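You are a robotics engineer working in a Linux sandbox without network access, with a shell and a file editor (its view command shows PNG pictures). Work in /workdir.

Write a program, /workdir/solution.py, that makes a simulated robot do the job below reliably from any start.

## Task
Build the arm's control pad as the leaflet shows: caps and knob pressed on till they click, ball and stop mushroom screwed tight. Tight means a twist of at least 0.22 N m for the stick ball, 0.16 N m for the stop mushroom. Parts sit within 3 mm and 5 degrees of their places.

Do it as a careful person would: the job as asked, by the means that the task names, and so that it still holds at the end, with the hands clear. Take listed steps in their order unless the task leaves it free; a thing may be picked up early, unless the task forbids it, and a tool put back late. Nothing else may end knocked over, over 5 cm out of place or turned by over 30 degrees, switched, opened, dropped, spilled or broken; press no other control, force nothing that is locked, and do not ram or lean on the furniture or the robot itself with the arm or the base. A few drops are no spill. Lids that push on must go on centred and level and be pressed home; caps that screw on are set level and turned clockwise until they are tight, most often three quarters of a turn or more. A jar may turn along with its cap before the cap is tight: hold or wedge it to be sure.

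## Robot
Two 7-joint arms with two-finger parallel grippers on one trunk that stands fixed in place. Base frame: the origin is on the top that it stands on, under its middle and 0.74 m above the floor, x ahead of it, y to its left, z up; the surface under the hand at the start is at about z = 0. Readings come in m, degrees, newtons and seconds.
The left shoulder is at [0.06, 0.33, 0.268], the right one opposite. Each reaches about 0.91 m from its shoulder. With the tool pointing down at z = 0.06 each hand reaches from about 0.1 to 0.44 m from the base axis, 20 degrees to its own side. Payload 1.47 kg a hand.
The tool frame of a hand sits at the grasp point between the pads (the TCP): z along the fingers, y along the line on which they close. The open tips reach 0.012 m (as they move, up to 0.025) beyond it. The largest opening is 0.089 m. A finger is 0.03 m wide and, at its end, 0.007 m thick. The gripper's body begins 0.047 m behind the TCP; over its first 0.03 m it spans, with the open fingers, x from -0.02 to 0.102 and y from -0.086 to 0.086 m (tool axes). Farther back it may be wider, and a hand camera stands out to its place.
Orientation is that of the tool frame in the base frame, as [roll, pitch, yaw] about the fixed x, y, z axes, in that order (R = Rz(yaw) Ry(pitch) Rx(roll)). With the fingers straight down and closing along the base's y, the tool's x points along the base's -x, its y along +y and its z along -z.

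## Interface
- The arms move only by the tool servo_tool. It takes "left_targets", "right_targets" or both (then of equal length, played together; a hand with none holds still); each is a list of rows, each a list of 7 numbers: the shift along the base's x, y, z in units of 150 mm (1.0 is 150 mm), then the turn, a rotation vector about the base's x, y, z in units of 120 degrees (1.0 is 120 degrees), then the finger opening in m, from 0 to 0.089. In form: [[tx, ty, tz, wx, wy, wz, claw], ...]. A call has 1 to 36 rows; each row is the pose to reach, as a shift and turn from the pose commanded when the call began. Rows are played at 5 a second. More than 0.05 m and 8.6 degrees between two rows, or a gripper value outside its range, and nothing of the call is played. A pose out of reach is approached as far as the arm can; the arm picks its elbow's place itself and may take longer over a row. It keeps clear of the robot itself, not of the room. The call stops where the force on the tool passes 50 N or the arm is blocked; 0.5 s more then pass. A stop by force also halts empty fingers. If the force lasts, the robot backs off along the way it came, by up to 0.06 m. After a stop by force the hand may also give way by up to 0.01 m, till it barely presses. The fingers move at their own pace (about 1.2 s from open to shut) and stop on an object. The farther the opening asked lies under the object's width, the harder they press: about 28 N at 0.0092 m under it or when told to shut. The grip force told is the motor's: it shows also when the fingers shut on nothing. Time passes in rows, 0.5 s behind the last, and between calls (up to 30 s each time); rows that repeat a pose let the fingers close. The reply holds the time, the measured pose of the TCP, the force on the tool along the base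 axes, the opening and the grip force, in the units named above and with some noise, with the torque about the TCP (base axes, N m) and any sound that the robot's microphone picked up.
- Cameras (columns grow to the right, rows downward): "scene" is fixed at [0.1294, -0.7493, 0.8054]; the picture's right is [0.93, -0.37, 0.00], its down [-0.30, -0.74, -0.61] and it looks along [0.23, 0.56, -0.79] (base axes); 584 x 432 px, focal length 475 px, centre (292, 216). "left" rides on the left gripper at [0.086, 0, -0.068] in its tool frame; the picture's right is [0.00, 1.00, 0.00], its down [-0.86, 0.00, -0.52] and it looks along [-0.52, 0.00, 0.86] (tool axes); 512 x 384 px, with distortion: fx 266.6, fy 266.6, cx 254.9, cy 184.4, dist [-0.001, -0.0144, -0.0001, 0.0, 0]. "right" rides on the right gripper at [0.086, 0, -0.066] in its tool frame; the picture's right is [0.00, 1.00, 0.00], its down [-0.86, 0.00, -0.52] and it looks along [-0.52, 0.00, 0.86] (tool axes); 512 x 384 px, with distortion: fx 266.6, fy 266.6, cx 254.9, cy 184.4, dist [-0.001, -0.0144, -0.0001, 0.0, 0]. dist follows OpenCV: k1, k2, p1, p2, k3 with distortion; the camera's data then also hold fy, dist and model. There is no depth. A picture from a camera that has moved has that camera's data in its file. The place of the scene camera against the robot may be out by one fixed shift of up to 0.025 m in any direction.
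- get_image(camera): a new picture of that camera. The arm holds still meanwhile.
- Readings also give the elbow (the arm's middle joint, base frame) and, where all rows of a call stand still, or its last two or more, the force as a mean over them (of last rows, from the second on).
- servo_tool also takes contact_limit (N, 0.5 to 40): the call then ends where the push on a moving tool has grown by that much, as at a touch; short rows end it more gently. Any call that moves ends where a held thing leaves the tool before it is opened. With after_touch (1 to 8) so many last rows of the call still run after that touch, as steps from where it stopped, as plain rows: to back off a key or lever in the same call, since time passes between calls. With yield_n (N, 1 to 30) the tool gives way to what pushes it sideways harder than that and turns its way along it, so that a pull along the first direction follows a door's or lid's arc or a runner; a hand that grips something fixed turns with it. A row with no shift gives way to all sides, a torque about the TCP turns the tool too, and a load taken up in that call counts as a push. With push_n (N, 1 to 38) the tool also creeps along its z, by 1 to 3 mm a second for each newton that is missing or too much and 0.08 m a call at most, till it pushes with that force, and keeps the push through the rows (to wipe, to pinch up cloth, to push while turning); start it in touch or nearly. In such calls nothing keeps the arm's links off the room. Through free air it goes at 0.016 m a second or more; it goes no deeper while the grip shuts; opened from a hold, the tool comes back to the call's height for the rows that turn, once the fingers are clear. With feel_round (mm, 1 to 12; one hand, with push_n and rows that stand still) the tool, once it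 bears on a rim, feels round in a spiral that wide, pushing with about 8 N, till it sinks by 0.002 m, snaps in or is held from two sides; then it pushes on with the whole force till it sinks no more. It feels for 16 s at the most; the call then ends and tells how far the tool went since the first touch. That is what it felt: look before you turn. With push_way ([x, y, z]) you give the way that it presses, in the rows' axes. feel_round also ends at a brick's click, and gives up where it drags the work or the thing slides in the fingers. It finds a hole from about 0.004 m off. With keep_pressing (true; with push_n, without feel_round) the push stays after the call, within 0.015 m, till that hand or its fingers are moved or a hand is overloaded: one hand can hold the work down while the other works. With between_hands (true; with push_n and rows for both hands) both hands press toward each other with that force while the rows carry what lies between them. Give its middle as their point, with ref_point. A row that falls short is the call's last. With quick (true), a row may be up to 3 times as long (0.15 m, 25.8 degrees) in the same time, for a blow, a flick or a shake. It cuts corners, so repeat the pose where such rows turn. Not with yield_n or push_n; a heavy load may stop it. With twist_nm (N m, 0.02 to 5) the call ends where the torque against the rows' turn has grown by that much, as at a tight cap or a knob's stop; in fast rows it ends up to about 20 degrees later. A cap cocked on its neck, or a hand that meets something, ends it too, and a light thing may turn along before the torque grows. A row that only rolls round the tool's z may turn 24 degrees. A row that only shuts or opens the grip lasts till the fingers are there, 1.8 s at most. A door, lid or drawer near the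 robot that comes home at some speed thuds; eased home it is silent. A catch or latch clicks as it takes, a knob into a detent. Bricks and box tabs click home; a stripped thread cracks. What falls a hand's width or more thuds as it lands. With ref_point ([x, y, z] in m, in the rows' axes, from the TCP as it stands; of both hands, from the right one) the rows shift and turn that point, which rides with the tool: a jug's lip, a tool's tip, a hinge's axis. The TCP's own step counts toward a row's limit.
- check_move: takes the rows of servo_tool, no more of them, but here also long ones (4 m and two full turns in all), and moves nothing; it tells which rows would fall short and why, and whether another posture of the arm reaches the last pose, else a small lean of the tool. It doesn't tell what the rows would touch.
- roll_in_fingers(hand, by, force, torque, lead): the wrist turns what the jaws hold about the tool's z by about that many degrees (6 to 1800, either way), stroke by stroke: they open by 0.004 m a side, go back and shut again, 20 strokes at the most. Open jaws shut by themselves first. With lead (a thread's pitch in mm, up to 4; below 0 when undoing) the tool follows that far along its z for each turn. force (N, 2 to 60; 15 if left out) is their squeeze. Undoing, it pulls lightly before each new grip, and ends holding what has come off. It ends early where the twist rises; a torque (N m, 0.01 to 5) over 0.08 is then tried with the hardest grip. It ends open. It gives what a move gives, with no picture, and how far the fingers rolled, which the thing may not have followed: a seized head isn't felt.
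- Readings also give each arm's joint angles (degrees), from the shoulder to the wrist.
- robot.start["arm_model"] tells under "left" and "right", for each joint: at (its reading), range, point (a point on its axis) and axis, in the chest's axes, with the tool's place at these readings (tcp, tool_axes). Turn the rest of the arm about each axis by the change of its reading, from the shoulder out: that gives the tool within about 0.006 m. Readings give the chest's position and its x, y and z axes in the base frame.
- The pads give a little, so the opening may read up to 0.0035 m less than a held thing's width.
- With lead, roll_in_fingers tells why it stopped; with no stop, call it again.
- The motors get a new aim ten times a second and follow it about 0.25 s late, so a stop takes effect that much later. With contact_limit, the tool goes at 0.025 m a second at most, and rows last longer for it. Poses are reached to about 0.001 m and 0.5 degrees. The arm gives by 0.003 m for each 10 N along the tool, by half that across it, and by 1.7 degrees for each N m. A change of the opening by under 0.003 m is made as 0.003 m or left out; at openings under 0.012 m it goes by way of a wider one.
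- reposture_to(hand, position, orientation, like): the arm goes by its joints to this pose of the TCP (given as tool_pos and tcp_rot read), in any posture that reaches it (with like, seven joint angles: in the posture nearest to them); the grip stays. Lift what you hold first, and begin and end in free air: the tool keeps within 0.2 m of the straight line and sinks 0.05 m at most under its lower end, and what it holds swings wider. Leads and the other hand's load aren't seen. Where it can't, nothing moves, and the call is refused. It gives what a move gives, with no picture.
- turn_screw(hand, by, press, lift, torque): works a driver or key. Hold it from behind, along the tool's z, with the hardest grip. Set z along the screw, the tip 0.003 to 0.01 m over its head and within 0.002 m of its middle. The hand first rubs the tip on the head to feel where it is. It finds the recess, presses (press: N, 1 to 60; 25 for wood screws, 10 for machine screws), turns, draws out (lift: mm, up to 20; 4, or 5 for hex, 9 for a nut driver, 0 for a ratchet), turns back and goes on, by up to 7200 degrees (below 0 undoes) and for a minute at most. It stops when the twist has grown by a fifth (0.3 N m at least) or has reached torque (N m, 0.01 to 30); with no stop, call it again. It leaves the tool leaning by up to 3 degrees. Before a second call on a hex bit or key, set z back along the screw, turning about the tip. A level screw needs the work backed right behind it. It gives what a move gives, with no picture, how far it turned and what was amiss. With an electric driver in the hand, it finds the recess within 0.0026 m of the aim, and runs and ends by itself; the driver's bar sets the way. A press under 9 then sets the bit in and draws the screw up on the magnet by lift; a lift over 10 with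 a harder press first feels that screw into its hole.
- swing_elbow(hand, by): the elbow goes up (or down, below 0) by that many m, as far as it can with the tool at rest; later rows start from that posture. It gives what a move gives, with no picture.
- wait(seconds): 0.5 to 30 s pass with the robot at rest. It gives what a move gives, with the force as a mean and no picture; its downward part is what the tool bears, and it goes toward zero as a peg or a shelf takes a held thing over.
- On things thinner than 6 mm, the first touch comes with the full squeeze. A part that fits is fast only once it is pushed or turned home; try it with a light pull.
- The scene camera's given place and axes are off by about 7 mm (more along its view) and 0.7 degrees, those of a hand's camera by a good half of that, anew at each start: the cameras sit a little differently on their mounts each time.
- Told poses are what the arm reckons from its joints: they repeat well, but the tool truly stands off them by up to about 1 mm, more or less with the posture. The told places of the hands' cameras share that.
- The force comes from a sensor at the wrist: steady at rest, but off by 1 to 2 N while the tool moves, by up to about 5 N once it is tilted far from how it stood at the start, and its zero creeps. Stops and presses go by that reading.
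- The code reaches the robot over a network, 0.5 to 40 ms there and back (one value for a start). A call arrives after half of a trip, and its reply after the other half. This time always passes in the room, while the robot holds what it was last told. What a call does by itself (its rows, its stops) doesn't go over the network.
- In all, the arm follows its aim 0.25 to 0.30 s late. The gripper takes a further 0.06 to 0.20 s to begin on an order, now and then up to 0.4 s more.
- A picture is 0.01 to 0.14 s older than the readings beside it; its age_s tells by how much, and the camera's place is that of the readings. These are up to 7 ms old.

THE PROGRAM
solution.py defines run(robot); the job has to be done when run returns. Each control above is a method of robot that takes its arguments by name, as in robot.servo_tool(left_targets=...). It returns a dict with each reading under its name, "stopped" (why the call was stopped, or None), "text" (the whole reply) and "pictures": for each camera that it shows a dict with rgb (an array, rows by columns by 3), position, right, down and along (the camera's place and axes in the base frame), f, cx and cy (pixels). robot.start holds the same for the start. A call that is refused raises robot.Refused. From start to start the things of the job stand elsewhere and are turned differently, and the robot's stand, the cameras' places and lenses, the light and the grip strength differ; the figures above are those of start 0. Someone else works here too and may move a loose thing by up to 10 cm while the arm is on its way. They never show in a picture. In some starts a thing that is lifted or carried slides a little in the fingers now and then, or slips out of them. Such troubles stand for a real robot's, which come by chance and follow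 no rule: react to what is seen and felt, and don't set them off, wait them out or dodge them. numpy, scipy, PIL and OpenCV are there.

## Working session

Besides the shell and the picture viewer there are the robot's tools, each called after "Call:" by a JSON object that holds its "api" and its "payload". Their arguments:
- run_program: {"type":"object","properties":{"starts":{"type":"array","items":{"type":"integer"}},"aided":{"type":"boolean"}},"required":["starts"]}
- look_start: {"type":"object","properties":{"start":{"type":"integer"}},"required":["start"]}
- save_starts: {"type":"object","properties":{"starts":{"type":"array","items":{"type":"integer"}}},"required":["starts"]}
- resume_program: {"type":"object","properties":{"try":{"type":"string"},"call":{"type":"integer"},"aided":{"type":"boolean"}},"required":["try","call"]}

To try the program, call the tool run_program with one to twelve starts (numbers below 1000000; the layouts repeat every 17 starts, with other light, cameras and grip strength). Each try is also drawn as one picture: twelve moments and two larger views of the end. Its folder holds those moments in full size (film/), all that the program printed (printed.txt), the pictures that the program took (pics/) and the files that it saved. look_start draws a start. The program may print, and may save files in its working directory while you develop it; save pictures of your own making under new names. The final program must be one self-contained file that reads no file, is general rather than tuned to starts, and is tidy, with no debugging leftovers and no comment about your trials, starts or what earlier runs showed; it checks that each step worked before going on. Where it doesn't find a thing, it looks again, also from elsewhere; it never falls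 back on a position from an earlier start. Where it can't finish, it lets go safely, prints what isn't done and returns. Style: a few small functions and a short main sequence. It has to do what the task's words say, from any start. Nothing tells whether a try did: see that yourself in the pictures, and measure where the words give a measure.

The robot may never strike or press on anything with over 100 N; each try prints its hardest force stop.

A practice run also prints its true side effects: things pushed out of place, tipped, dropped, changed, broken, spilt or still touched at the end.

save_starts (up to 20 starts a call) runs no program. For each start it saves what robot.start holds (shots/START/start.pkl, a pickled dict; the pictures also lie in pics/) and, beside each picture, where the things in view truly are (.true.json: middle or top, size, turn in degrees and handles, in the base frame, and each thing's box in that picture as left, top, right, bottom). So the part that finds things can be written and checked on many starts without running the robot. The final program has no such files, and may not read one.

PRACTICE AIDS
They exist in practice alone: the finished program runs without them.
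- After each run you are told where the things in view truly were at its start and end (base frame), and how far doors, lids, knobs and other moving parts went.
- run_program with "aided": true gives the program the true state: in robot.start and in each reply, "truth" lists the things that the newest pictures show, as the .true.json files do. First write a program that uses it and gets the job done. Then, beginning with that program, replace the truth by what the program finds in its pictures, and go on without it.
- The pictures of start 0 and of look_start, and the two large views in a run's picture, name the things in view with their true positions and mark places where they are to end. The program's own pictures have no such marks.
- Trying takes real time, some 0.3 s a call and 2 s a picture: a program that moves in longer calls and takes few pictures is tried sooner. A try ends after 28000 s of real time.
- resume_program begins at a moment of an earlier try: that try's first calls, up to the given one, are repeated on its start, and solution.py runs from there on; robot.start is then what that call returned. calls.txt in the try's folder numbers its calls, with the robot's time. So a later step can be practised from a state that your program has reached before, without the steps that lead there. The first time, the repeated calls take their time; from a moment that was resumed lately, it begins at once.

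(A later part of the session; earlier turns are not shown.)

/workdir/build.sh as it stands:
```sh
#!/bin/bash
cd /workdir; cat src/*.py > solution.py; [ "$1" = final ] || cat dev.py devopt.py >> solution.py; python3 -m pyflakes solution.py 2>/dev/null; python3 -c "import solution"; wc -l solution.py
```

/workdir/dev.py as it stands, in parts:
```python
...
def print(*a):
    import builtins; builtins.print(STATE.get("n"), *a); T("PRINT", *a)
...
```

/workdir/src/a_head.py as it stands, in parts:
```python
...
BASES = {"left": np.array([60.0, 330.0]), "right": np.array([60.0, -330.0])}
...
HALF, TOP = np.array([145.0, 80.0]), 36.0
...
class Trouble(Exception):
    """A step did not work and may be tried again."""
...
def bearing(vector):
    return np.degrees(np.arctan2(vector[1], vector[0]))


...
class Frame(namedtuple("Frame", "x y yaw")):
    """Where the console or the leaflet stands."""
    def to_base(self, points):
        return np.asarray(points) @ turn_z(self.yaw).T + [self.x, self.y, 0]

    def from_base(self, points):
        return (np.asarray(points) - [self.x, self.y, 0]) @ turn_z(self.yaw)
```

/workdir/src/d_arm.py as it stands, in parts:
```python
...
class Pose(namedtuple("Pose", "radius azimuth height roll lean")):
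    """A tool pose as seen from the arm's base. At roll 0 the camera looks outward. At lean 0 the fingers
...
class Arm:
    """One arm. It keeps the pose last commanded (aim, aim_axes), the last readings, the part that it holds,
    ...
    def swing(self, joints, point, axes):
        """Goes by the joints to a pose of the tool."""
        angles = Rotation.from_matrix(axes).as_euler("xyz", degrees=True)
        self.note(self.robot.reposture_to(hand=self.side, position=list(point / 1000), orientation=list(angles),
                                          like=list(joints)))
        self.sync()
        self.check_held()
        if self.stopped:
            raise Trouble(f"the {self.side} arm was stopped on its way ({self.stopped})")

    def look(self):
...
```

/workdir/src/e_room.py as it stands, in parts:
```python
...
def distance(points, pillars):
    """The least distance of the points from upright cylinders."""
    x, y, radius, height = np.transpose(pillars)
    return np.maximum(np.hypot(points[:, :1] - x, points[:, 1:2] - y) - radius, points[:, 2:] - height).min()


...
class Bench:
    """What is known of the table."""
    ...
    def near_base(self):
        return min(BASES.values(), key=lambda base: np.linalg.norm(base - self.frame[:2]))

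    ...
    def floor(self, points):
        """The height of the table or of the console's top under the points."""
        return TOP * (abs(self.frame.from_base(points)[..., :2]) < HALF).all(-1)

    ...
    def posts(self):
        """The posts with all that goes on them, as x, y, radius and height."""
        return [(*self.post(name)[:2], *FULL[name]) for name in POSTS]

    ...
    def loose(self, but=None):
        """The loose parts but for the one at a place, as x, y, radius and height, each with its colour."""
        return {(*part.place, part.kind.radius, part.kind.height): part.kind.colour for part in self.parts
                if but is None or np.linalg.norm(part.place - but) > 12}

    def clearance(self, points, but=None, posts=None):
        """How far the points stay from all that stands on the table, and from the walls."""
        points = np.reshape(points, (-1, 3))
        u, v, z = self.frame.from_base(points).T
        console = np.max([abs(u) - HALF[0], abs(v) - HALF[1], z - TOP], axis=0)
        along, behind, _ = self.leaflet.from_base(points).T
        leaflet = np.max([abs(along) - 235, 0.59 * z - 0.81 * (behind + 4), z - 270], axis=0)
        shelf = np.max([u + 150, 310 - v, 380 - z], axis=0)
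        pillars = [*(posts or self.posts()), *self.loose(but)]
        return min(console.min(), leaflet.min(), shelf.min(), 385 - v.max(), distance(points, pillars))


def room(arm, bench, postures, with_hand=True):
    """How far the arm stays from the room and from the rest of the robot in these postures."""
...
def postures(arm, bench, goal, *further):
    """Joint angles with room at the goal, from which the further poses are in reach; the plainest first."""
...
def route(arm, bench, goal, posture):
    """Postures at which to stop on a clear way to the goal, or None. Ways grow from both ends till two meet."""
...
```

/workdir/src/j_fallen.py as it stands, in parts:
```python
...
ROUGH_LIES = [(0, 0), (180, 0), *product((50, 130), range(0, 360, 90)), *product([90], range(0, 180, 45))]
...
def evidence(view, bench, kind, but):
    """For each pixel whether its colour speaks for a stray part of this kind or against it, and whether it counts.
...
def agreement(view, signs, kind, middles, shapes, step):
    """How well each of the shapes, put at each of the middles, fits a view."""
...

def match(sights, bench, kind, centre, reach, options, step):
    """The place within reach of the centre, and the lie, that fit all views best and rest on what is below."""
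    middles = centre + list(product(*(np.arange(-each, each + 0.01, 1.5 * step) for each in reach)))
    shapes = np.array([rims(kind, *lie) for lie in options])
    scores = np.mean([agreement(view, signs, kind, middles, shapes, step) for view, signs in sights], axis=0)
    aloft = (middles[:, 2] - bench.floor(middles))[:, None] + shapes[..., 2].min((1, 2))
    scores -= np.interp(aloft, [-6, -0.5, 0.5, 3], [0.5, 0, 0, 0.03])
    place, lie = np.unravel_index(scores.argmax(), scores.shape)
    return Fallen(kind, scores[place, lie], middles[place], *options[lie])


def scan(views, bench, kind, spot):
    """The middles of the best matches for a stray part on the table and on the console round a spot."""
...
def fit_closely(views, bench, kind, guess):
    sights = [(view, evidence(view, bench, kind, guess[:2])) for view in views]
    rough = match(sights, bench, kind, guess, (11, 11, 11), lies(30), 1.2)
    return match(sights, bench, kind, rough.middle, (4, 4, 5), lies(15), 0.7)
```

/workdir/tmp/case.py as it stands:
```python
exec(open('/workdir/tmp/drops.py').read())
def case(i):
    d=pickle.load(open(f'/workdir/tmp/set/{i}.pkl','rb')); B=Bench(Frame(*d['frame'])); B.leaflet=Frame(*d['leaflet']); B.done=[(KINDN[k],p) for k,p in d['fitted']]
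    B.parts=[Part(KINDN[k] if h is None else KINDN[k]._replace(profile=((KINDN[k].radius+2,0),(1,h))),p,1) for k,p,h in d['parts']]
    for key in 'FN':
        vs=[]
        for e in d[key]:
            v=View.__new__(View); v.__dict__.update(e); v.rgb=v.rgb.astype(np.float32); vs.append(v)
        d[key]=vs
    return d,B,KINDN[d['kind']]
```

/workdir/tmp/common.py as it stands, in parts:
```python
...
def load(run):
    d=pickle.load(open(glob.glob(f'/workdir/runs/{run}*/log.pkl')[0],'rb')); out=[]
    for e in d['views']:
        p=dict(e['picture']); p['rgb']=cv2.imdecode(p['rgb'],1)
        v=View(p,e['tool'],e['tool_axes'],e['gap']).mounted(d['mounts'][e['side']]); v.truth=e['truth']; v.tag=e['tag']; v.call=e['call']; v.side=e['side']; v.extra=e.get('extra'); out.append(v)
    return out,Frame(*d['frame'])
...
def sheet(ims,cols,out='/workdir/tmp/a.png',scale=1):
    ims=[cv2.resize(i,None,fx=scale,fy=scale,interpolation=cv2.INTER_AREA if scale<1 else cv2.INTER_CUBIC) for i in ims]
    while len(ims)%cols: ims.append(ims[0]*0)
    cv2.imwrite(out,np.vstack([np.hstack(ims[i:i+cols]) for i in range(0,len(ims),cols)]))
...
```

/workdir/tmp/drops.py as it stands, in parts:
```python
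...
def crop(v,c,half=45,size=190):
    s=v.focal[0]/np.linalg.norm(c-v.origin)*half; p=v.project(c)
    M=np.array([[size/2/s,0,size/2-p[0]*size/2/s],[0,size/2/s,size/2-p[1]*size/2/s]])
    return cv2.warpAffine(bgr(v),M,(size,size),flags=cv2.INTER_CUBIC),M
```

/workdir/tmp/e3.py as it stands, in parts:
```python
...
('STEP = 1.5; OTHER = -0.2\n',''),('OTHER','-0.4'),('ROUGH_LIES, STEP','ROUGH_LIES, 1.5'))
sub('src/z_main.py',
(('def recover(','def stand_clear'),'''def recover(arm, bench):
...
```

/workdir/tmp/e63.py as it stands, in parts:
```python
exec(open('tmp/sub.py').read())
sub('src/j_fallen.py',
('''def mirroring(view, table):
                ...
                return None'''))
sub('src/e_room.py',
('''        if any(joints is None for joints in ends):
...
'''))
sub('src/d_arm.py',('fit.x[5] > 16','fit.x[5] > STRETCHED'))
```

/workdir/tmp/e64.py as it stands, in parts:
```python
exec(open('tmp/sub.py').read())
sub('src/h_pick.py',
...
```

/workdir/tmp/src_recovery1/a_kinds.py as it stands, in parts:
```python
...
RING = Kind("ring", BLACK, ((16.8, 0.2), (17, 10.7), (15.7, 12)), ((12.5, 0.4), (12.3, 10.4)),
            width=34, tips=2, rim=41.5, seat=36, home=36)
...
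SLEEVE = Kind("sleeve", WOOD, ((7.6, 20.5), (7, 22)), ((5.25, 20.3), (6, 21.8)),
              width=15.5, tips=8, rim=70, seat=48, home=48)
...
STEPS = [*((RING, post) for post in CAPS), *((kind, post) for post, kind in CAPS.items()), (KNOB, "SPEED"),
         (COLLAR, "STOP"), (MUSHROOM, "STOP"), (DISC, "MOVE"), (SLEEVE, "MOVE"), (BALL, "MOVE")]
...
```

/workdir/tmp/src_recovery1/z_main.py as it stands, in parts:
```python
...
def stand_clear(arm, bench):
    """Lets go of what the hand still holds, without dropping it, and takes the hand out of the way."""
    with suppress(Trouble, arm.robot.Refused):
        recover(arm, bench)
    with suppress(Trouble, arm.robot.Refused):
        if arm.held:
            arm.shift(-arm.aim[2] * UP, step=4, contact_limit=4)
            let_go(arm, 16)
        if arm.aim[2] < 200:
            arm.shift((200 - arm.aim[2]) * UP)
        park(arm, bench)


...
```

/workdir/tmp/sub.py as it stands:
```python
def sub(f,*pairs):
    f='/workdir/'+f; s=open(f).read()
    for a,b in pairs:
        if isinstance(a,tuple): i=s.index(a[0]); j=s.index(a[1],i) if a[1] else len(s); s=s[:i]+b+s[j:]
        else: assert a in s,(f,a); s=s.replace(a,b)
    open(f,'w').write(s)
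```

View /workdir/tmp/a.png

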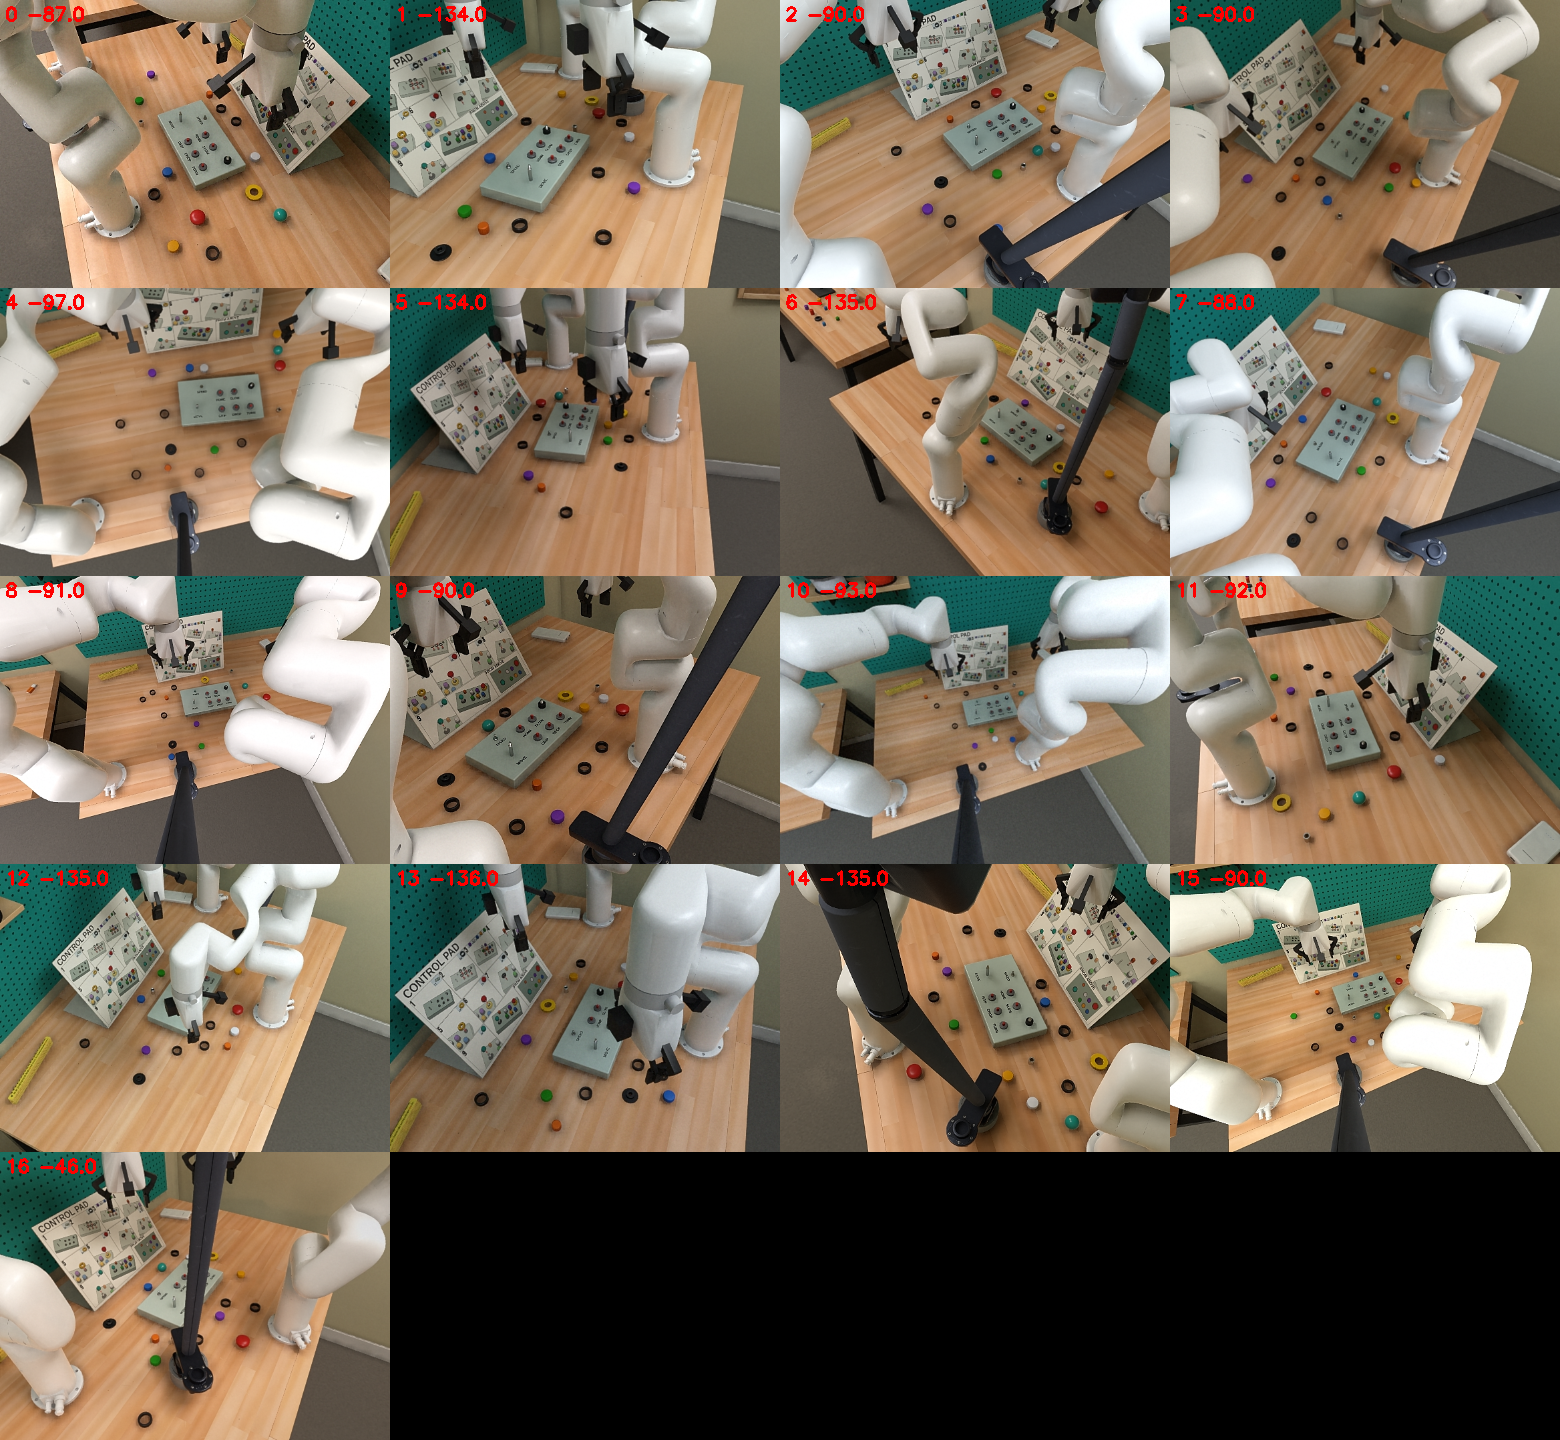

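```bash
cd /workdir; export OMP_NUM_THREADS=1; cp -r src tmp/src_recovery2; cat > tmp/e1.py <<'E'
exec(open('tmp/sub.py').read())
sub('src/e_room.py',
("""        pillars = [*(posts or self.posts()), *self.loose(but)]
        return min(console.min(), leaflet.min(), shelf.min(), 385 - v.max(), distance(points, pillars))
""","""        side = max(750, self.frame.from_base([*BASES["right"], 0])[0] + 265)
        walls, pillars = min(385 - v.max(), side - u.max()), [*(posts or self.posts()), *self.loose(but)]
        return min(console.min(), leaflet.min(), shelf.min(), walls, distance(points, pillars))
"""))
sub('src/d_arm.py',
("""            raise Trouble(f"the {self.side} arm was stopped on its way ({self.stopped})")
""","""            failure = Trouble if "held thing" in self.stopped else Hopeless
            raise failure(f"the {self.side} arm was stopped on its way ({self.stopped})")
"""),
('''"""Goes by the joints to a pose of the tool."""''','''"""Goes by the joints to a pose of the tool. An arm that meets something on such a way isn't sent again."""'''))
sub('src/z_main.py',
("with suppress(Trouble, arm.robot.Refused):","with suppress(Trouble, Hopeless, arm.robot.Refused):"))
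E
python3 tmp/e1.py; grep -h "reposture\|stopped" -r runs/0*/trace.txt | grep -i "blocked\|force" | head -5; grep -l "blocked" runs/0*/trace.txt; cat tmp/drops.py | head -40
```

```text
64 94 l mount_part/slip_on/shift F [ 0.  21.3 36.2] f [ 0.  -0.1  0.3] tz 0.0 g 33.6 tilt 0.1 contact=3 stopped in row 3 (left hand): the force on the tool changed  
99 143 l slip_on/steer/shift F [50.  21.4 40. ] f [ 0.1 -0.1 -0.2] tz 0.0 g 33.1 tilt 0.2 contact=1.5 stopped in row 12 (left hand): the force on the tool changed 
104 150 l slip_on/steer/shift F [49.4 20.8 40.5] f [-0.1 -0.1  0.2] tz 0.0 g 33.1 tilt 0.2 contact=1.5 stopped in row 12 (left hand): the force on the tool changed 
109 156 l slip_on/steer/shift F [51.4 21.2 40.4] f [ 0.2 -0.2  0.4] tz 0.0 g 33.1 tilt 0.1 contact=1.5 stopped in row 10 (left hand): the force on the tool changed 
114 163 l slip_on/steer/shift F [50.1 21.4 38.3] f [ 0.1 -0.1  0.1] tz 0.0 g 33.1 tilt 0.2 contact=1.5 stopped in row 18 (left hand): the force on the tool changed 
runs/033_start115/trace.txt
runs/033_start6/trace.txt
runs/047_start702/trace.txt
runs/047_start703/trace.txt
runs/047_start704/trace.txt
runs/047_start706/trace.txt
runs/047_start707/trace.txt
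runs/051_start811/trace.txt
exec(open('/workdir/tmp/common.py').read())
import os
def all_drops(pattern='045_start*'):
    out=[]
    for r in sorted(glob.glob('/workdir/runs/'+pattern)):
        if not os.path.exists(r+'/drops.pkl'): continue
        V,f=load(os.path.basename(r))
        for d in pickle.load(open(r+'/drops.pkl','rb')):
            d['run']=r[-3:]; d['F']=V[slice(*d['far'])]; d['N']=V[slice(*d['near'])]; d['K']=KINDN[d['kind']]
            if not d['F']: continue
            d['B']=Bench(Frame(*d['F'][0].extra['frame'])); d['B'].leaflet=Frame(*d['F'][0].extra['leaflet']); d['c']=np.array(d['truth']['centre'])*1000; d['tilt']=d['truth']['tilt']
            d['B'].parts=[Part(KINDN[n],p,1) for n,p in d['parts']]
            out.append(d)
    return out
def crop(v,c,half=45,size=190):
    s=v.focal[0]/np.linalg.norm(c-v.origin)*half; p=v.project(c)
    M=np.array([[size/2/s,0,size/2-p[0]*size/2/s],[0,size/2/s,size/2-p[1]*size/2/s]])
    return cv2.warpAffine(bgr(v),M,(size,size),flags=cv2.INTER_CUBIC),M
```

```bash
cd /workdir; for r in 033_start115 033_start6 047_start702 047_start703 047_start704 047_start706 047_start707 051_start811; do echo == $r; grep -A1 "blocked" runs/$r/trace.txt | cut -c1-200 | head -5; grep -c blocked runs/$r/trace.txt; done
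```

```text
== 033_start115
729 715 r fetch/set_down F [259.6  75.6 106.2] f [-0.1 -0.1  0.3] tz 0.0 g 34.3 tilt 0.2 row 11 (): the arm was blocked (forearm on something outside); the com the right forearm leant on something, up
PRINT > ['the right forearm leant on something, up to 101 N'] at [260.  76. 106.]
PRINT ball for MOVE: the right arm was stopped on its way (stopped in row 11 (right hand): the arm was blocked (forearm on something outside); the commanded pose is now the measured one)
731 717 r recover/set_down F [262.4  89.7 106.8] f [-0.1 -0.1  0.2] tz -0.01 g 34.3 tilt 0.3 row 4 (): the arm was blocked (forearm on something outside); the comm the right forearm leant on something
PRINT > ['the right forearm leant on something, up to 56 N'] at [262.  90. 107.]
18
== 033_start6
499 629 r fetch/take_any/park T [147.8 134.5 467.5] f [ 0.3 -0.2  0. ] tz 0.0 g 37.6 tilt 15.6 row 4 (): the arm was blocked; the commanded pose is now the measured  the right forearm leant on somethi
PRINT > ['the right forearm leant on something, up to 55 N'] at [148. 134. 468.]
--
502 632 r fetch/take_any/park T [144.6 137.6 458.1] f [ 0.1  0.6 -0.3] tz 0.02 g 37.6 tilt 13.1 row 4 (): the arm was blocked (forearm on something outside); the comm the right forearm leant on someth
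PRINT > ['the right forearm leant on something, up to 34 N'] at [145. 138. 458.]
9
== 047_start702
570 1212 l _run F [269.5  46.7 101.5] f [ 0.8  1.6 -2.1] tz 0.24 g 15.7 tilt 103.2 contact=5 row 17 (): the arm was blocked (hand on something outside); the comman the left wrist leant on something, u
PRINT > ['the left wrist leant on something, up to 48 N'] at [270.  47. 101.]
1
== 047_start703
35 69 l _run F [ -95.2 -131.7  109.7] f [0.4 0.6 0.3] tz 0.09 g 34.4 tilt 104.8 contact=5 row 15 (): the arm was blocked (hand on something outside); the comman the left wrist leant on something, up t
PRINT > ['the left wrist leant on something, up to 55 N'] at [ -95. -132.  110.]
1
== 047_start704
32 69 r _run F [181.2 -47.2 141.8] f [-1.4 -0.9 -1.5] tz -0.07 g 34.5 tilt 109.1 contact=5 row 11 (): the arm was blocked (hand on something outside); the comman the right wrist leant on something, up
PRINT > ['the right wrist leant on something, up to 55 N'] at [181. -47. 142.]
1
== 047_start706
151 325 r _run F [-322.5 -122.3   99.4] f [-0.2  0.3 -0.1] tz -0.01 g 21.3 tilt 102.4 contact=5 row 17 (): the arm was blocked (hand on something outside); the comman the right wrist leant on somethin
PRINT > ['the right wrist leant on something, up to 41 N'] at [-323. -122.   99.]
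--
577 1251 r _run F [-105.4 -170.2  101.8] f [-1.4 -1.2 -1.4] tz -0.16 g 33.5 tilt 93.9 contact=5 row 15 (): the arm was blocked (hand on something outside); the comman the right wrist leant on somethin
PRINT > ['the right wrist leant on something, up to 34 N'] at [-105. -170.  102.]
2
== 047_start707
36 70 r _run F [211.8  69.8 129.7] f [-0.6  0.2 -0.3] tz 0.02 g 34.5 tilt 108.8 contact=5 row 11 (): the arm was blocked (hand on something outside); the comman the right wrist leant on something, up 
PRINT > ['the right wrist leant on something, up to 43 N'] at [212.  70. 130.]
--
352 790 r _run F [276.3 -96.3 126.7] f [-0.5 -0.3 -0.6] tz -0.04 g 29.3 tilt 105.6 contact=5 row 14 (): the arm was blocked (hand on something outside); the comman the right wrist leant on something, 
PRINT > ['the right wrist leant on something, up to 54 N'] at [276. -96. 127.]
2
== 051_start811
303 551 r fetch/search/look_at T [337.1  24.6 203.6] f [-0.6 -0.2  0.4] tz -0.01 g 88.7 tilt 1.9 stopped (): the arm was blocked (upper arm on something outside); the  the right upper arm leant on som
      J [ 65. -48.  11. 159.  11.  68. -14.] off [ 92.77  52.35 -16.4 ]
--
PRINT Trying again: the right arm was stopped on its way (stopped (right hand): the arm was blocked (upper arm on something outside); the commanded pose is now the measured one).
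304 554 r search/look_at/park T [176.7 -19.  531.7] f [1.4 1.9 1.5] tz 0.2 g 88.7 tilt 50.5  hardest press of base, trunk or arm so far: 151 N | stops so far: 1
24
```

```bash
cd /workdir; export OMP_NUM_THREADS=1; ./build.sh; cat tmp/common.py | head -30; grep -B3 -A1 "blocked\|leant" runs/051_start811/trace.txt | grep " J " | head -30; grep "STEP" runs/051_start811/trace.txt | head -1; python3 - <<'E'
import pickle,json
s=pickle.load(open('/workdir/shots/1/start.pkl','rb')); print(s.keys())
print(json.load(open('/workdir/shots/1/pics/000_scene.true.json'))[:2] if 1 else 0)
E
```

```text
1763 solution.py
import pickle,json,time,glob,sys
exec(''.join(open(f).read() for f in sorted(glob.glob('/workdir/src/*.py'))))
np.set_printoptions(suppress=True,precision=2,linewidth=190)
def load(run):
    d=pickle.load(open(glob.glob(f'/workdir/runs/{run}*/log.pkl')[0],'rb')); out=[]
    for e in d['views']:
        p=dict(e['picture']); p['rgb']=cv2.imdecode(p['rgb'],1)
        v=View(p,e['tool'],e['tool_axes'],e['gap']).mounted(d['mounts'][e['side']]); v.truth=e['truth']; v.tag=e['tag']; v.call=e['call']; v.side=e['side']; v.extra=e.get('extra'); out.append(v)
    return out,Frame(*d['frame'])
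def bgr(v): return v.rgb.astype(np.uint8)[...,::-1].copy()
def sheet(ims,cols,out='/workdir/tmp/a.png',scale=1):
    ims=[cv2.resize(i,None,fx=scale,fy=scale,interpolation=cv2.INTER_AREA if scale<1 else cv2.INTER_CUBIC) for i in ims]
    while len(ims)%cols: ims.append(ims[0]*0)
    cv2.imwrite(out,np.vstack([np.hstack(ims[i:i+cols]) for i in range(0,len(ims),cols)]))
RUNS=['025_start0','027_start5','027_start16','029_start2','029_start3','029_start4','029_start6','029_start7','029_start12']
def truths(V):
    T={}
    for v in V:
        for t in v.truth or []:
            if t['size'][0]<0.06: T[tuple(t['centre'])]=t['name'].split()[1]
    return [(n,np.array(c)*1000) for c,n in T.items()]
def top_colour(v,f):
    px=v.project(f.to_base(grid(HALF-10,5.0)+[0,0,TOP])); c=v.sample(px)[v.inside(px)&(px[...,1]<230)]
    return np.median(c,0) if len(c)>300 else None
def mkbench(V,f):
    b=Bench(f); W=[v for v in V if 'calib' in v.tag]
    b.leaflet=Frame(*V[-1].extra['leaflet']) if V[-1].extra and 'leaflet' in V[-1].extra else find_leaflet(W,f) if W else Frame(*f.to_base([0,200,0])[:2],f.yaw)
    return b
KINDN={k.name:k for k in KINDS}
def cases(what):
      J [ 58. -33.   1. 127.   2.  36.  -1.] off [-0.31  0.27  0.41]
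      J [ 58. -27.   1. 158.   1.  49.  -0.] off [0.65 0.9  0.4 ]
      J [ 65. -48.  11. 159.  11.  68. -14.] off [ 92.77  52.35 -16.4 ]
      J [ 60. -33.   1. 127.   2.  36.  -1.] off [ 0.47 -0.13  0.24]
      J [ 62. -27.   0. 158.   0.  49.  -0.] off [0.47 0.19 0.1 ]
      J [ 66. -49.  11. 159.  11.  68. -13.] off [ 87.77  52.35 -16.8 ]
      J [ 60. -33.   1. 127.   2.  36.  -2.] off [-0.56 -0.21 -1.25]
      J [ 62. -27.   0. 158.   0.  49.  -0.] off [0.35 0.33 0.2 ]
      J [ 66. -49.  11. 160.  11.  68. -14.] off [ 86.57  52.65 -17.3 ]
      J [ 60. -33.   1. 127.   2.  36.  -2.] off [ 0.31 -0.79  0.03]
      J [ 61. -27.   1. 158.   0.  49.  -0.] off [-0.4 -0.5 -0.3]
      J [ 66. -49.  11. 159.  10.  68. -12.] off [ 88.67  52.15 -16.7 ]
      J [ 60. -33.   1. 127.   1.  36.  -1.] off [0.14 0.15 0.13]
      J [ 61. -27.   1. 158.   1.  49.  -1.] off [-0.21 -1.74 -0.3 ]
      J [ 67. -48.  10. 159.  10.  68. -13.] off [ 86.37  51.25 -16.4 ]
      J [ 60. -33.   1. 126.   2.  37.  -1.] off [ 0.38  0.23 -0.06]
      J [ 61. -27.   1. 158.   0.  49.  -0.] off [0.43 0.54 0.3 ]
      J [ 61. -49.  15. 159.  14.  69. -17.] off [ 87.67  51.75 -17.4 ]
      J [ 61. -44.   8. 127.   8.  46.  -9.] off [ 0.3  -0.04 -0.27]
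      J [ 60. -33.   1. 127.   2.  36.  -2.] off [0.13 0.92 0.54]
      J [ 61. -27.   1. 158.   0.  49.  -0.] off [-0.1  -0.71  0.2 ]
      J [ 66. -49.  11. 159.  11.  68. -13.] off [ 85.87  51.35 -17.1 ]
      J [ 60. -33.   1. 127.   2.  36.  -2.] off [-0.22  0.04  0.63]
      J [ 61. -27.   1. 158.   1.  49.  -1.] off [0.29 0.46 0.3 ]
      J [ 67. -48.  10. 159.  10.  68. -13.] off [ 87.47  52.25 -16.  ]
      J [ 60. -33.   1. 127.   2.  36.  -2.] off [-0.19 -0.35  0.23]
      J [ 62. -27.   0. 158.   0.  49.  -0.] off [0.27 0.46 0.2 ]
      J [ 66. -49.  11. 159.  11.  68. -13.] off [ 88.37  53.15 -16.6 ]
      J [ 59. -33.   2. 126.   3.  37.  -2.] off [ 0.12 -0.03  0.45]
      J [ 61. -27.   1. 158.   0.  49.  -0.] off [-0.58 -1.74 -0.5 ]
==== STEP ring HOME [ 325.94  169.7  -134.48]
dict_keys(['stopped', 'text', 'time_s', 'left_tool_pos', 'left_tcp_rot', 'left_wrist_force', 'left_ft_torque', 'left_finger_gap', 'left_finger_force', 'left_joint angles', 'left_elbow', 'right_tool_pos', 'right_tcp_rot', 'right_wrist_force', 'right_ft_torque', 'right_finger_gap', 'right_finger_force', 'right_joint angles', 'right_elbow', 'chest position', 'chest axes', 'pictures', 'arm_model'])Traceback (most recent call last):
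  File "<stdin>", line 3, in <module>
KeyError: slice(None, 2, None)
```

```bash
cd /workdir; export OMP_NUM_THREADS=1; cat > tmp/t71.py <<'E'
exec(open('/workdir/tmp/common.py').read())
class R:
    class Refused(Exception): pass
for s in range(37):
    st=pickle.load(open(f'shots/{s}/start.pkl','rb')); t=json.load(open(f'shots/{s}/pics/000_scene.true.json'))
    t=[v for v in t.values() if isinstance(v,list)][0]
    c=[x for x in t if 'console' in x['name'] or 'pad' in x['name']][0]
    key=[k for k in ('centre','top','middle') if k in c][0]
    f=Frame(c[key][0]*1000,c[key][1]*1000,c.get('turn',c.get('yaw')))
    r=R(); r.start=st; arms=[Arm(r,x) for x in BASES]; arms[0].other,arms[1].other=arms[::-1]; B=Bench(f)
    out=[]
    for arm in arms:
        ahead=bearing(B.frame[:2]-arm.base); res=None
        for turn in (0,-30,30):
            g=Pose(330,ahead+turn,900,180,-100)
            for p in islice(postures(arm,B,g),2):
                w=route(arm,B,g,p)
                if w is not None: res=(turn,round(p[2]),len(w),round(room(arm,B,[p]))); break
            if res: break
        out.append((arm.side,'MAIN' if arm.base is B.near_base() else '',round(room(arm,B,[arm.joints])),res))
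    print(s,np.round(f),'base u',f.from_base([*BASES['right'],0])[0].round(),out,flush=True)
    if s==811%17:
        B=Bench(Frame(325.94,169.7,-134.48)); print('hit room',room(arms[1],B,[np.array([65.,-48,11,159,11,68,-14])]),room(arms[1],B,[np.array([61.,-44,8,127,8,46,-9])]),room(arms[1],B,[np.array([58.,-27,1,158,1,49,0])]))
E
python3 tmp/t71.py
```

```text
0 [ 352. -195.  -87.] base u 120.0 [('left', '', 116, (0, 0, 2, 131)), ('right', 'MAIN', 98, (0, 0, 2, 172))]
1 [ 354.  194. -134.] base u 581.0 [('left', 'MAIN', 55, (0, 0, 2, 172)), ('right', '', 113, (0, 0, 2, 15))]
2 [ 360. -250.  -90.] base u 80.0 [('left', '', 138, (0, 0, 2, 128)), ('right', 'MAIN', 150, (0, 0, 2, 172))]
3 [ 356. -300.  -90.] base u 30.0 [('left', '', 87, (0, 0, 2, 125)), ('right', 'MAIN', 140, (0, 0, 2, 172))]
4 [ 352. -212.  -97.] base u 153.0 [('left', '', 92, (0, 0, 2, 130)), ('right', 'MAIN', 103, (0, 0, 2, 158))]
5 [ 316.  163. -134.] base u 532.0 [('left', 'MAIN', 139, (0, 0, 2, 172)), ('right', '', 97, (0, 0, 2, 15))]
6 [ 348.  111. -135.] base u 515.0 [('left', 'MAIN', 157, (0, 0, 2, 170)), ('right', '', 108, (0, 0, 2, 15))]
7 [ 340. -221.  -88.] base u 99.0 [('left', '', 112, (0, 0, 1, 128)), ('right', 'MAIN', 143, (0, 0, 2, 158))]
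8 [ 354. -201.  -91.] base u 134.0 [('left', '', 172, (0, 0, 1, 130)), ('right', 'MAIN', 43, (0, 0, 2, 170))]
9 [ 360. -200.  -90.] base u 130.0 [('left', '', 188, (0, 0, 2, 131)), ('right', 'MAIN', 154, (0, 0, 2, 172))]
10 [ 354. -229.  -93.] base u 116.0 [('left', '', 136, (0, 0, 1, 129)), ('right', 'MAIN', 151, (0, 0, 2, 164))]
11 [ 346. -211.  -92.] base u 129.0 [('left', '', 190, (0, 0, 1, 129)), ('right', 'MAIN', 127, (0, 0, 2, 159))]
12 [ 325.  170. -135.] base u 541.0 [('left', 'MAIN', 137, (0, 0, 2, 172)), ('right', '', 109, (0, 0, 2, 15))]
hit room -20.310452199160522 -7.312492643582232 64.73861423619132
13 [ 309.  176. -136.] base u 531.0 [('left', 'MAIN', 130, (0, 0, 2, 158)), ('right', '', 67, (0, 0, 1, 16))]
14 [ 336.   94. -135.] base u 495.0 [('left', 'MAIN', 179, (0, 0, 3, 164)), ('right', '', 64, (0, 0, 1, 15))]
15 [ 360. -200.  -90.] base u 130.0 [('left', '', 116, (0, 0, 1, 131)), ('right', 'MAIN', 24, (0, 0, 2, 172))]
16 [292. -63. -46.] base u 31.0 [('left', '', 61, (0, 0, 3, 58)), ('right', 'MAIN', 54, (0, 0, 2, 149))]
17 [ 352. -195.  -87.] base u 120.0 [('left', '', 170, (0, 0, 2, 131)), ('right', 'MAIN', 150, (0, 0, 2, 172))]
18 [ 354.  194. -134.] base u 581.0 [('left', 'MAIN', 147, (0, 0, 2, 172)), ('right', '', 85, (0, 0, 2, 15))]
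19 [ 360. -250.  -90.] base u 80.0 [('left', '', 115, (0, 0, 1, 128)), ('right', 'MAIN', 134, (0, 0, 2, 172))]
20 [ 356. -300.  -90.] base u 30.0 [('left', '', 133, (0, 0, 1, 125)), ('right', 'MAIN', 157, (0, 0, 2, 172))]
21 [ 352. -212.  -97.] base u 153.0 [('left', '', 159, (0, 0, 1, 130)), ('right', 'MAIN', 126, (0, 0, 2, 158))]
22 [ 316.  163. -134.] base u 532.0 [('left', 'MAIN', 99, (0, 0, 2, 172)), ('right', '', 116, (0, 0, 1, 15))]
23 [ 348.  111. -135.] base u 515.0 [('left', 'MAIN', 83, (0, 0, 2, 170)), ('right', '', 104, (0, 0, 1, 15))]
24 [ 340. -221.  -88.] base u 99.0 [('left', '', 115, (0, 0, 2, 128)), ('right', 'MAIN', 142, (0, 0, 2, 158))]
25 [ 354. -201.  -91.] base u 134.0 [('left', '', 185, (0, 0, 1, 130)), ('right', 'MAIN', 149, (0, 0, 2, 170))]
26 [ 360. -200.  -90.] base u 130.0 [('left', '', 139, (0, 0, 1, 131)), ('right', 'MAIN', 151, (0, 0, 2, 172))]
27 [ 354. -229.  -93.] base u 116.0 [('left', '', 142, (0, 0, 1, 129)), ('right', 'MAIN', 106, (0, 0, 2, 164))]
28 [ 346. -211.  -92.] base u 129.0 [('left', '', 40, (0, 0, 2, 129)), ('right', 'MAIN', 142, (0, 0, 2, 159))]
29 [ 325.  170. -135.] base u 541.0 [('left', 'MAIN', 139, (0, 0, 2, 172)), ('right', '', 109, (0, 0, 1, 15))]
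30 [ 309.  176. -136.] base u 531.0 [('left', 'MAIN', 132, (0, 0, 2, 158)), ('right', '', 71, (0, 0, 2, 16))]
31 [ 336.   94. -135.] base u 495.0 [('left', 'MAIN', 174, (0, 0, 3, 164)), ('right', '', 68, (0, 0, 2, 14))]
32 [ 360. -200.  -90.] base u 130.0 [('left', '', 138, (0, 0, 1, 131)), ('right', 'MAIN', 151, (0, 0, 2, 172))]
33 [292. -63. -46.] base u 31.0 [('left', '', 1, (0, 0, 1, 58)), ('right', 'MAIN', 134, (0, 0, 1, 149))]
34 [ 352. -195.  -87.] base u 120.0 [('left', '', 84, (0, 0, 2, 131)), ('right', 'MAIN', 153, (0, 0, 2, 172))]
35 [ 354.  194. -134.] base u 581.0 [('left', 'MAIN', 145, (0, 0, 2, 172)), ('right', '', 93, (0, 0, 2, 15))]
36 [ 360. -250.  -90.] base u 80.0 [('left', '', 116, (0, 0, 2, 128)), ('right', 'MAIN', 156, (0, 0, 2, 172))]
```

```bash
cd /workdir; export OMP_NUM_THREADS=1; cat tmp/t46.py; grep -n "SCAN\|fit \|DROP\|Stopped" runs/051_start811/trace.txt | cut -c1-200 | head -30; grep -n "SCAN\|fit \|DROP\|Stopped" runs/051_start814/trace.txt | cut -c1-200| tail -30
```

```text
exec(open('/workdir/tmp/case.py').read())
from multiprocessing import Pool
cv2.setNumThreads(1)
def one(i):
    d,B,K=case(i); t=time.time()
    if len(d['N'])<2 or d['c'][2]<0: return ''
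    f=fit_closely(d["N"],B,K,d['c']+[4,-3,4]); e=np.linalg.norm(f.middle-d['c']); tl=f.tilt
    bad=abs(abs(90-tl)-abs(90-d['tilt'])) if K in (RING,COLLAR,SLEEVE) else abs(tl-d['tilt'])
    return f"{i} {d['kind'][:6]} t{d['tilt']}>{tl:.0f} s{f.score:.2f} e{e:.1f}"+(' BAD' if e>3.5 or bad>16 else '')
if __name__=='__main__':
    idx=eval(sys.argv[1]); t=time.time()
    with Pool(2) as p: R=p.map(one,idx,1)
    print('; '.join(R)); print(sum('BAD' in r for r in R),'bad',round(time.time()-t))
106:PRINT DROP ring way
127:   SCAN [  1. -38.   0.] 4 []
142:   SCAN [187. 144.   0.] 4 [[190.0, 127.0, 14.0], [181.0, 217.0, 18.0]]
157:PRINT fit 0.9  [191 125  16] t0
158:fit 1.7 RIVAL ball [190 125  16] t0 true 0 e1
177:PRINT fit 0.1  [182 237  17] t105
210:PRINT fit 2.1  [ 251 -253    6] t0 true 0 e1
211:   SCAN [ 183. -223.    0.] 4 [[251.0, -251.0, 7.0]]
226:PRINT fit 2.1  [ 251 -254    6] t0 true 0 e1
302:PRINT fit 2.0  [233  29   6] t0 true 0 e1
331:==== STEP ring DROP [ 326.31  169.58 -134.45]
839:PRINT Stopped: the ring does not get home on the TURN post. Not done: ring on TURN, white cap on HOME, purple cap on SLOW, green cap on GRIP, amber cap on DROP, blue cap on TURN, knob on SPEED, co
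991:   SCAN [236.  32.   0.] 4 [[222.0, 32.0, 20.0], [117.0, 40.0, 50.0]]
1006:PRINT fit 1.3  [223  34  20] t90 true 90 e1
1055:PRINT fit 1.8  [232  33  16] t15 true 0 e2
1141:PRINT DROP sleeve way
1161:   SCAN [-85. -24.   0.] 4 [[12.0, -135.0, 7.0], [2.0, 31.0, 50.0]]
1176:PRINT fit 0.2  [  17 -138   12] t15
1191:PRINT fit 0.2  [ 4 36 49] t135
1212:   SCAN [-84. 236.   0.] 4 [[-148.0, 198.0, 7.0], [-96.0, 200.0, 7.0], [7.0, 204.0, 7.0]]
1227:PRINT fit 0.1  [-155  197    8] t90
1244:PRINT fit 0.2  [-101  199    7] t90
1261:PRINT fit 0.2  [  4 201   7] t90
1276:   SCAN [175. -25.   0.] 4 [[110.0, -29.0, 48.0], [60.0, -28.0, 48.0], [131.0, 49.0, 45.0]]
1291:PRINT fit 0.4  [107 -21  48] t120
1306:PRINT fit 0.2  [ 57 -25  48] t15
1321:PRINT fit 0.2  [132  48  47] t75
1336:   SCAN [ -87. -284.    0.] 4 []
1351:   SCAN [-345.  -22.    0.] 4 []
1366:   SCAN [176. 235.   0.] 4 [[107.0, 206.0, 9.0], [71.0, 204.0, 7.0], [86.0, 214.0, 27.0]]
1381:PRINT fit 0.3  [107 204   8] t90
1398:PRINT fit 0.2  [ 61 203   7] t90
1415:PRINT fit 0.0  [101 227  39] t75
1435:   SCAN [-344.  238.    0.] 3 []
1462:   SCAN [ 173. -285.    0.] 4 [[164.0, -254.0, 7.0]]
1477:PRINT fit 0.1  [ 157 -244   12] t165
1498:   SCAN [-347. -282.    0.] 4 []
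1515:   SCAN [435. -27.   0.] 4 []
1530:   SCAN [ 433. -287.    0.] 4 []
1545:   SCAN [436. 233.   0.] 4 [[557.0, 352.0, 14.0]]
1560:PRINT fit 0.1  [564 347   7] t90
1743:PRINT Stopped: no sleeve stands on the table. Not done: sleeve on MOVE, ball on MOVE
```

```bash
cd /workdir; export OMP_NUM_THREADS=1; cat > tmp/e2.py <<'E'
exec(open('tmp/sub.py').read())
sub('src/j_fallen.py',
("""def match(sights""","""def unhidden(view, bench, points):
    \"\"\"Whether the camera sees past the console to these points.\"\"\"
    rays = view.origin - points
    return bench.floor(points + rays * np.maximum(TOP - points[:, 2:], 0) / rays[:, 2:]) <= bench.floor(points)


def match(sights"""),
("""    scores = np.mean([agreement(view, signs, kind, middles, shapes, step) for view, signs in sights], axis=0)
""","""    fits = np.array([agreement(view, signs, kind, middles, shapes, step) for view, signs in sights])
    shown = np.array([unhidden(view, bench, middles) for view, _ in sights])[..., None]
    scores = (fits * shown).sum(0) / np.maximum(shown.sum(0), 2)
"""))
E
cat > tmp/t72.py <<'E'
exec(open('/workdir/tmp/drops.py').read())
cv2.setNumThreads(1)
def bench_at(V,call,n):
    v=[v for v in V if v.call>=call][0]; B=Bench(Frame(*v.extra['frame'])); B.leaflet=Frame(*v.extra['leaflet']); B.done=STEPS[:n]; return B
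for run,K,n,c,spot in (('051_start811',RING,2,[-165,-45,16],[1,-38,0]),('051_start811',RING,2,[-165,-45,16],[-259,-38,0]),('051_start814',SLEEVE,14,[-79,-95,8],[-85,-24,0])):
    V,f=load(run); G=[v for v in V if 'guesses' in v.tag and (K is RING or v.extra['step'][0]=='sleeve')][:4]
    B=bench_at(V,G[0].call,n); c=B.frame.to_base(c); spot=B.frame.to_base(spot)
    S=[(v,evidence(v,B,K,None)) for v in G]
    r=match(S,B,K,c,(6,6,6),ROUGH_LIES,1.5); k=fit_closely(G,B,K,c)
    print(run,[v.call for v in G],[unhidden(v,B,c[None])[0] for v in G] if 'unhidden' in globals() else '','rough',round(r.score,2),r.tilt,'close',round(k.score,2),k.tilt,k.way,(k.middle-c).round(), 'scan',[B.frame.from_base(m).round() for m in scan(G,B,K,spot)])
    sheet([crop(v,c,60,300)[0] for v in G],4,f'/workdir/tmp/b{run[-3:]}.png')
E
python3 tmp/t72.py; python3 tmp/e2.py; python3 tmp/t72.py; python3 -c "
import cv2,numpy as np
cv2.imwrite('/workdir/tmp/a.png',np.vstack([cv2.imread('/workdir/tmp/b811.png'),cv2.imread('/workdir/tmp/b814.png')]))"
```

```text
051_start811 [81, 83, 85, 87]  rough 0.12 90 close 0.32 90 302.40000000000003 [-4.  4.  2.] scan []
051_start811 [81, 83, 85, 87]  rough 0.12 90 close 0.32 90 302.40000000000003 [-4.  4.  2.] scan [array([-346.,  -13.,    7.]), array([-259.,   20.,    7.]), array([-163.,  -49.,   18.])]
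051_start814 [796, 798, 800, 802]  rough -0.22 90 close 0.15 90 158.4 [-1. -1. -1.] scan [array([  10., -145.,   25.]), array([ 2., 31., 50.])]
051_start811 [81, 83, 85, 87] [np.True_, np.True_, np.True_, np.True_] rough 0.18 90 close 0.34 90 302.40000000000003 [-4.  4.  1.] scan [array([-161.,  -43.,   16.])]
051_start811 [81, 83, 85, 87] [np.True_, np.True_, np.True_, np.True_] rough 0.18 90 close 0.34 90 302.40000000000003 [-4.  4.  1.] scan [array([-346.,  -13.,    7.]), array([-259.,   20.,    7.]), array([-162.,  -51.,   16.])]
051_start814 [796, 798, 800, 802] [np.True_, np.False_, np.True_, np.True_] rough -0.06 90 close 0.34 90 158.4 [-1. -0. -1.] scan [array([  10., -145.,   25.]), array([33., 88., 14.]), array([ 2., 31., 50.])]
```

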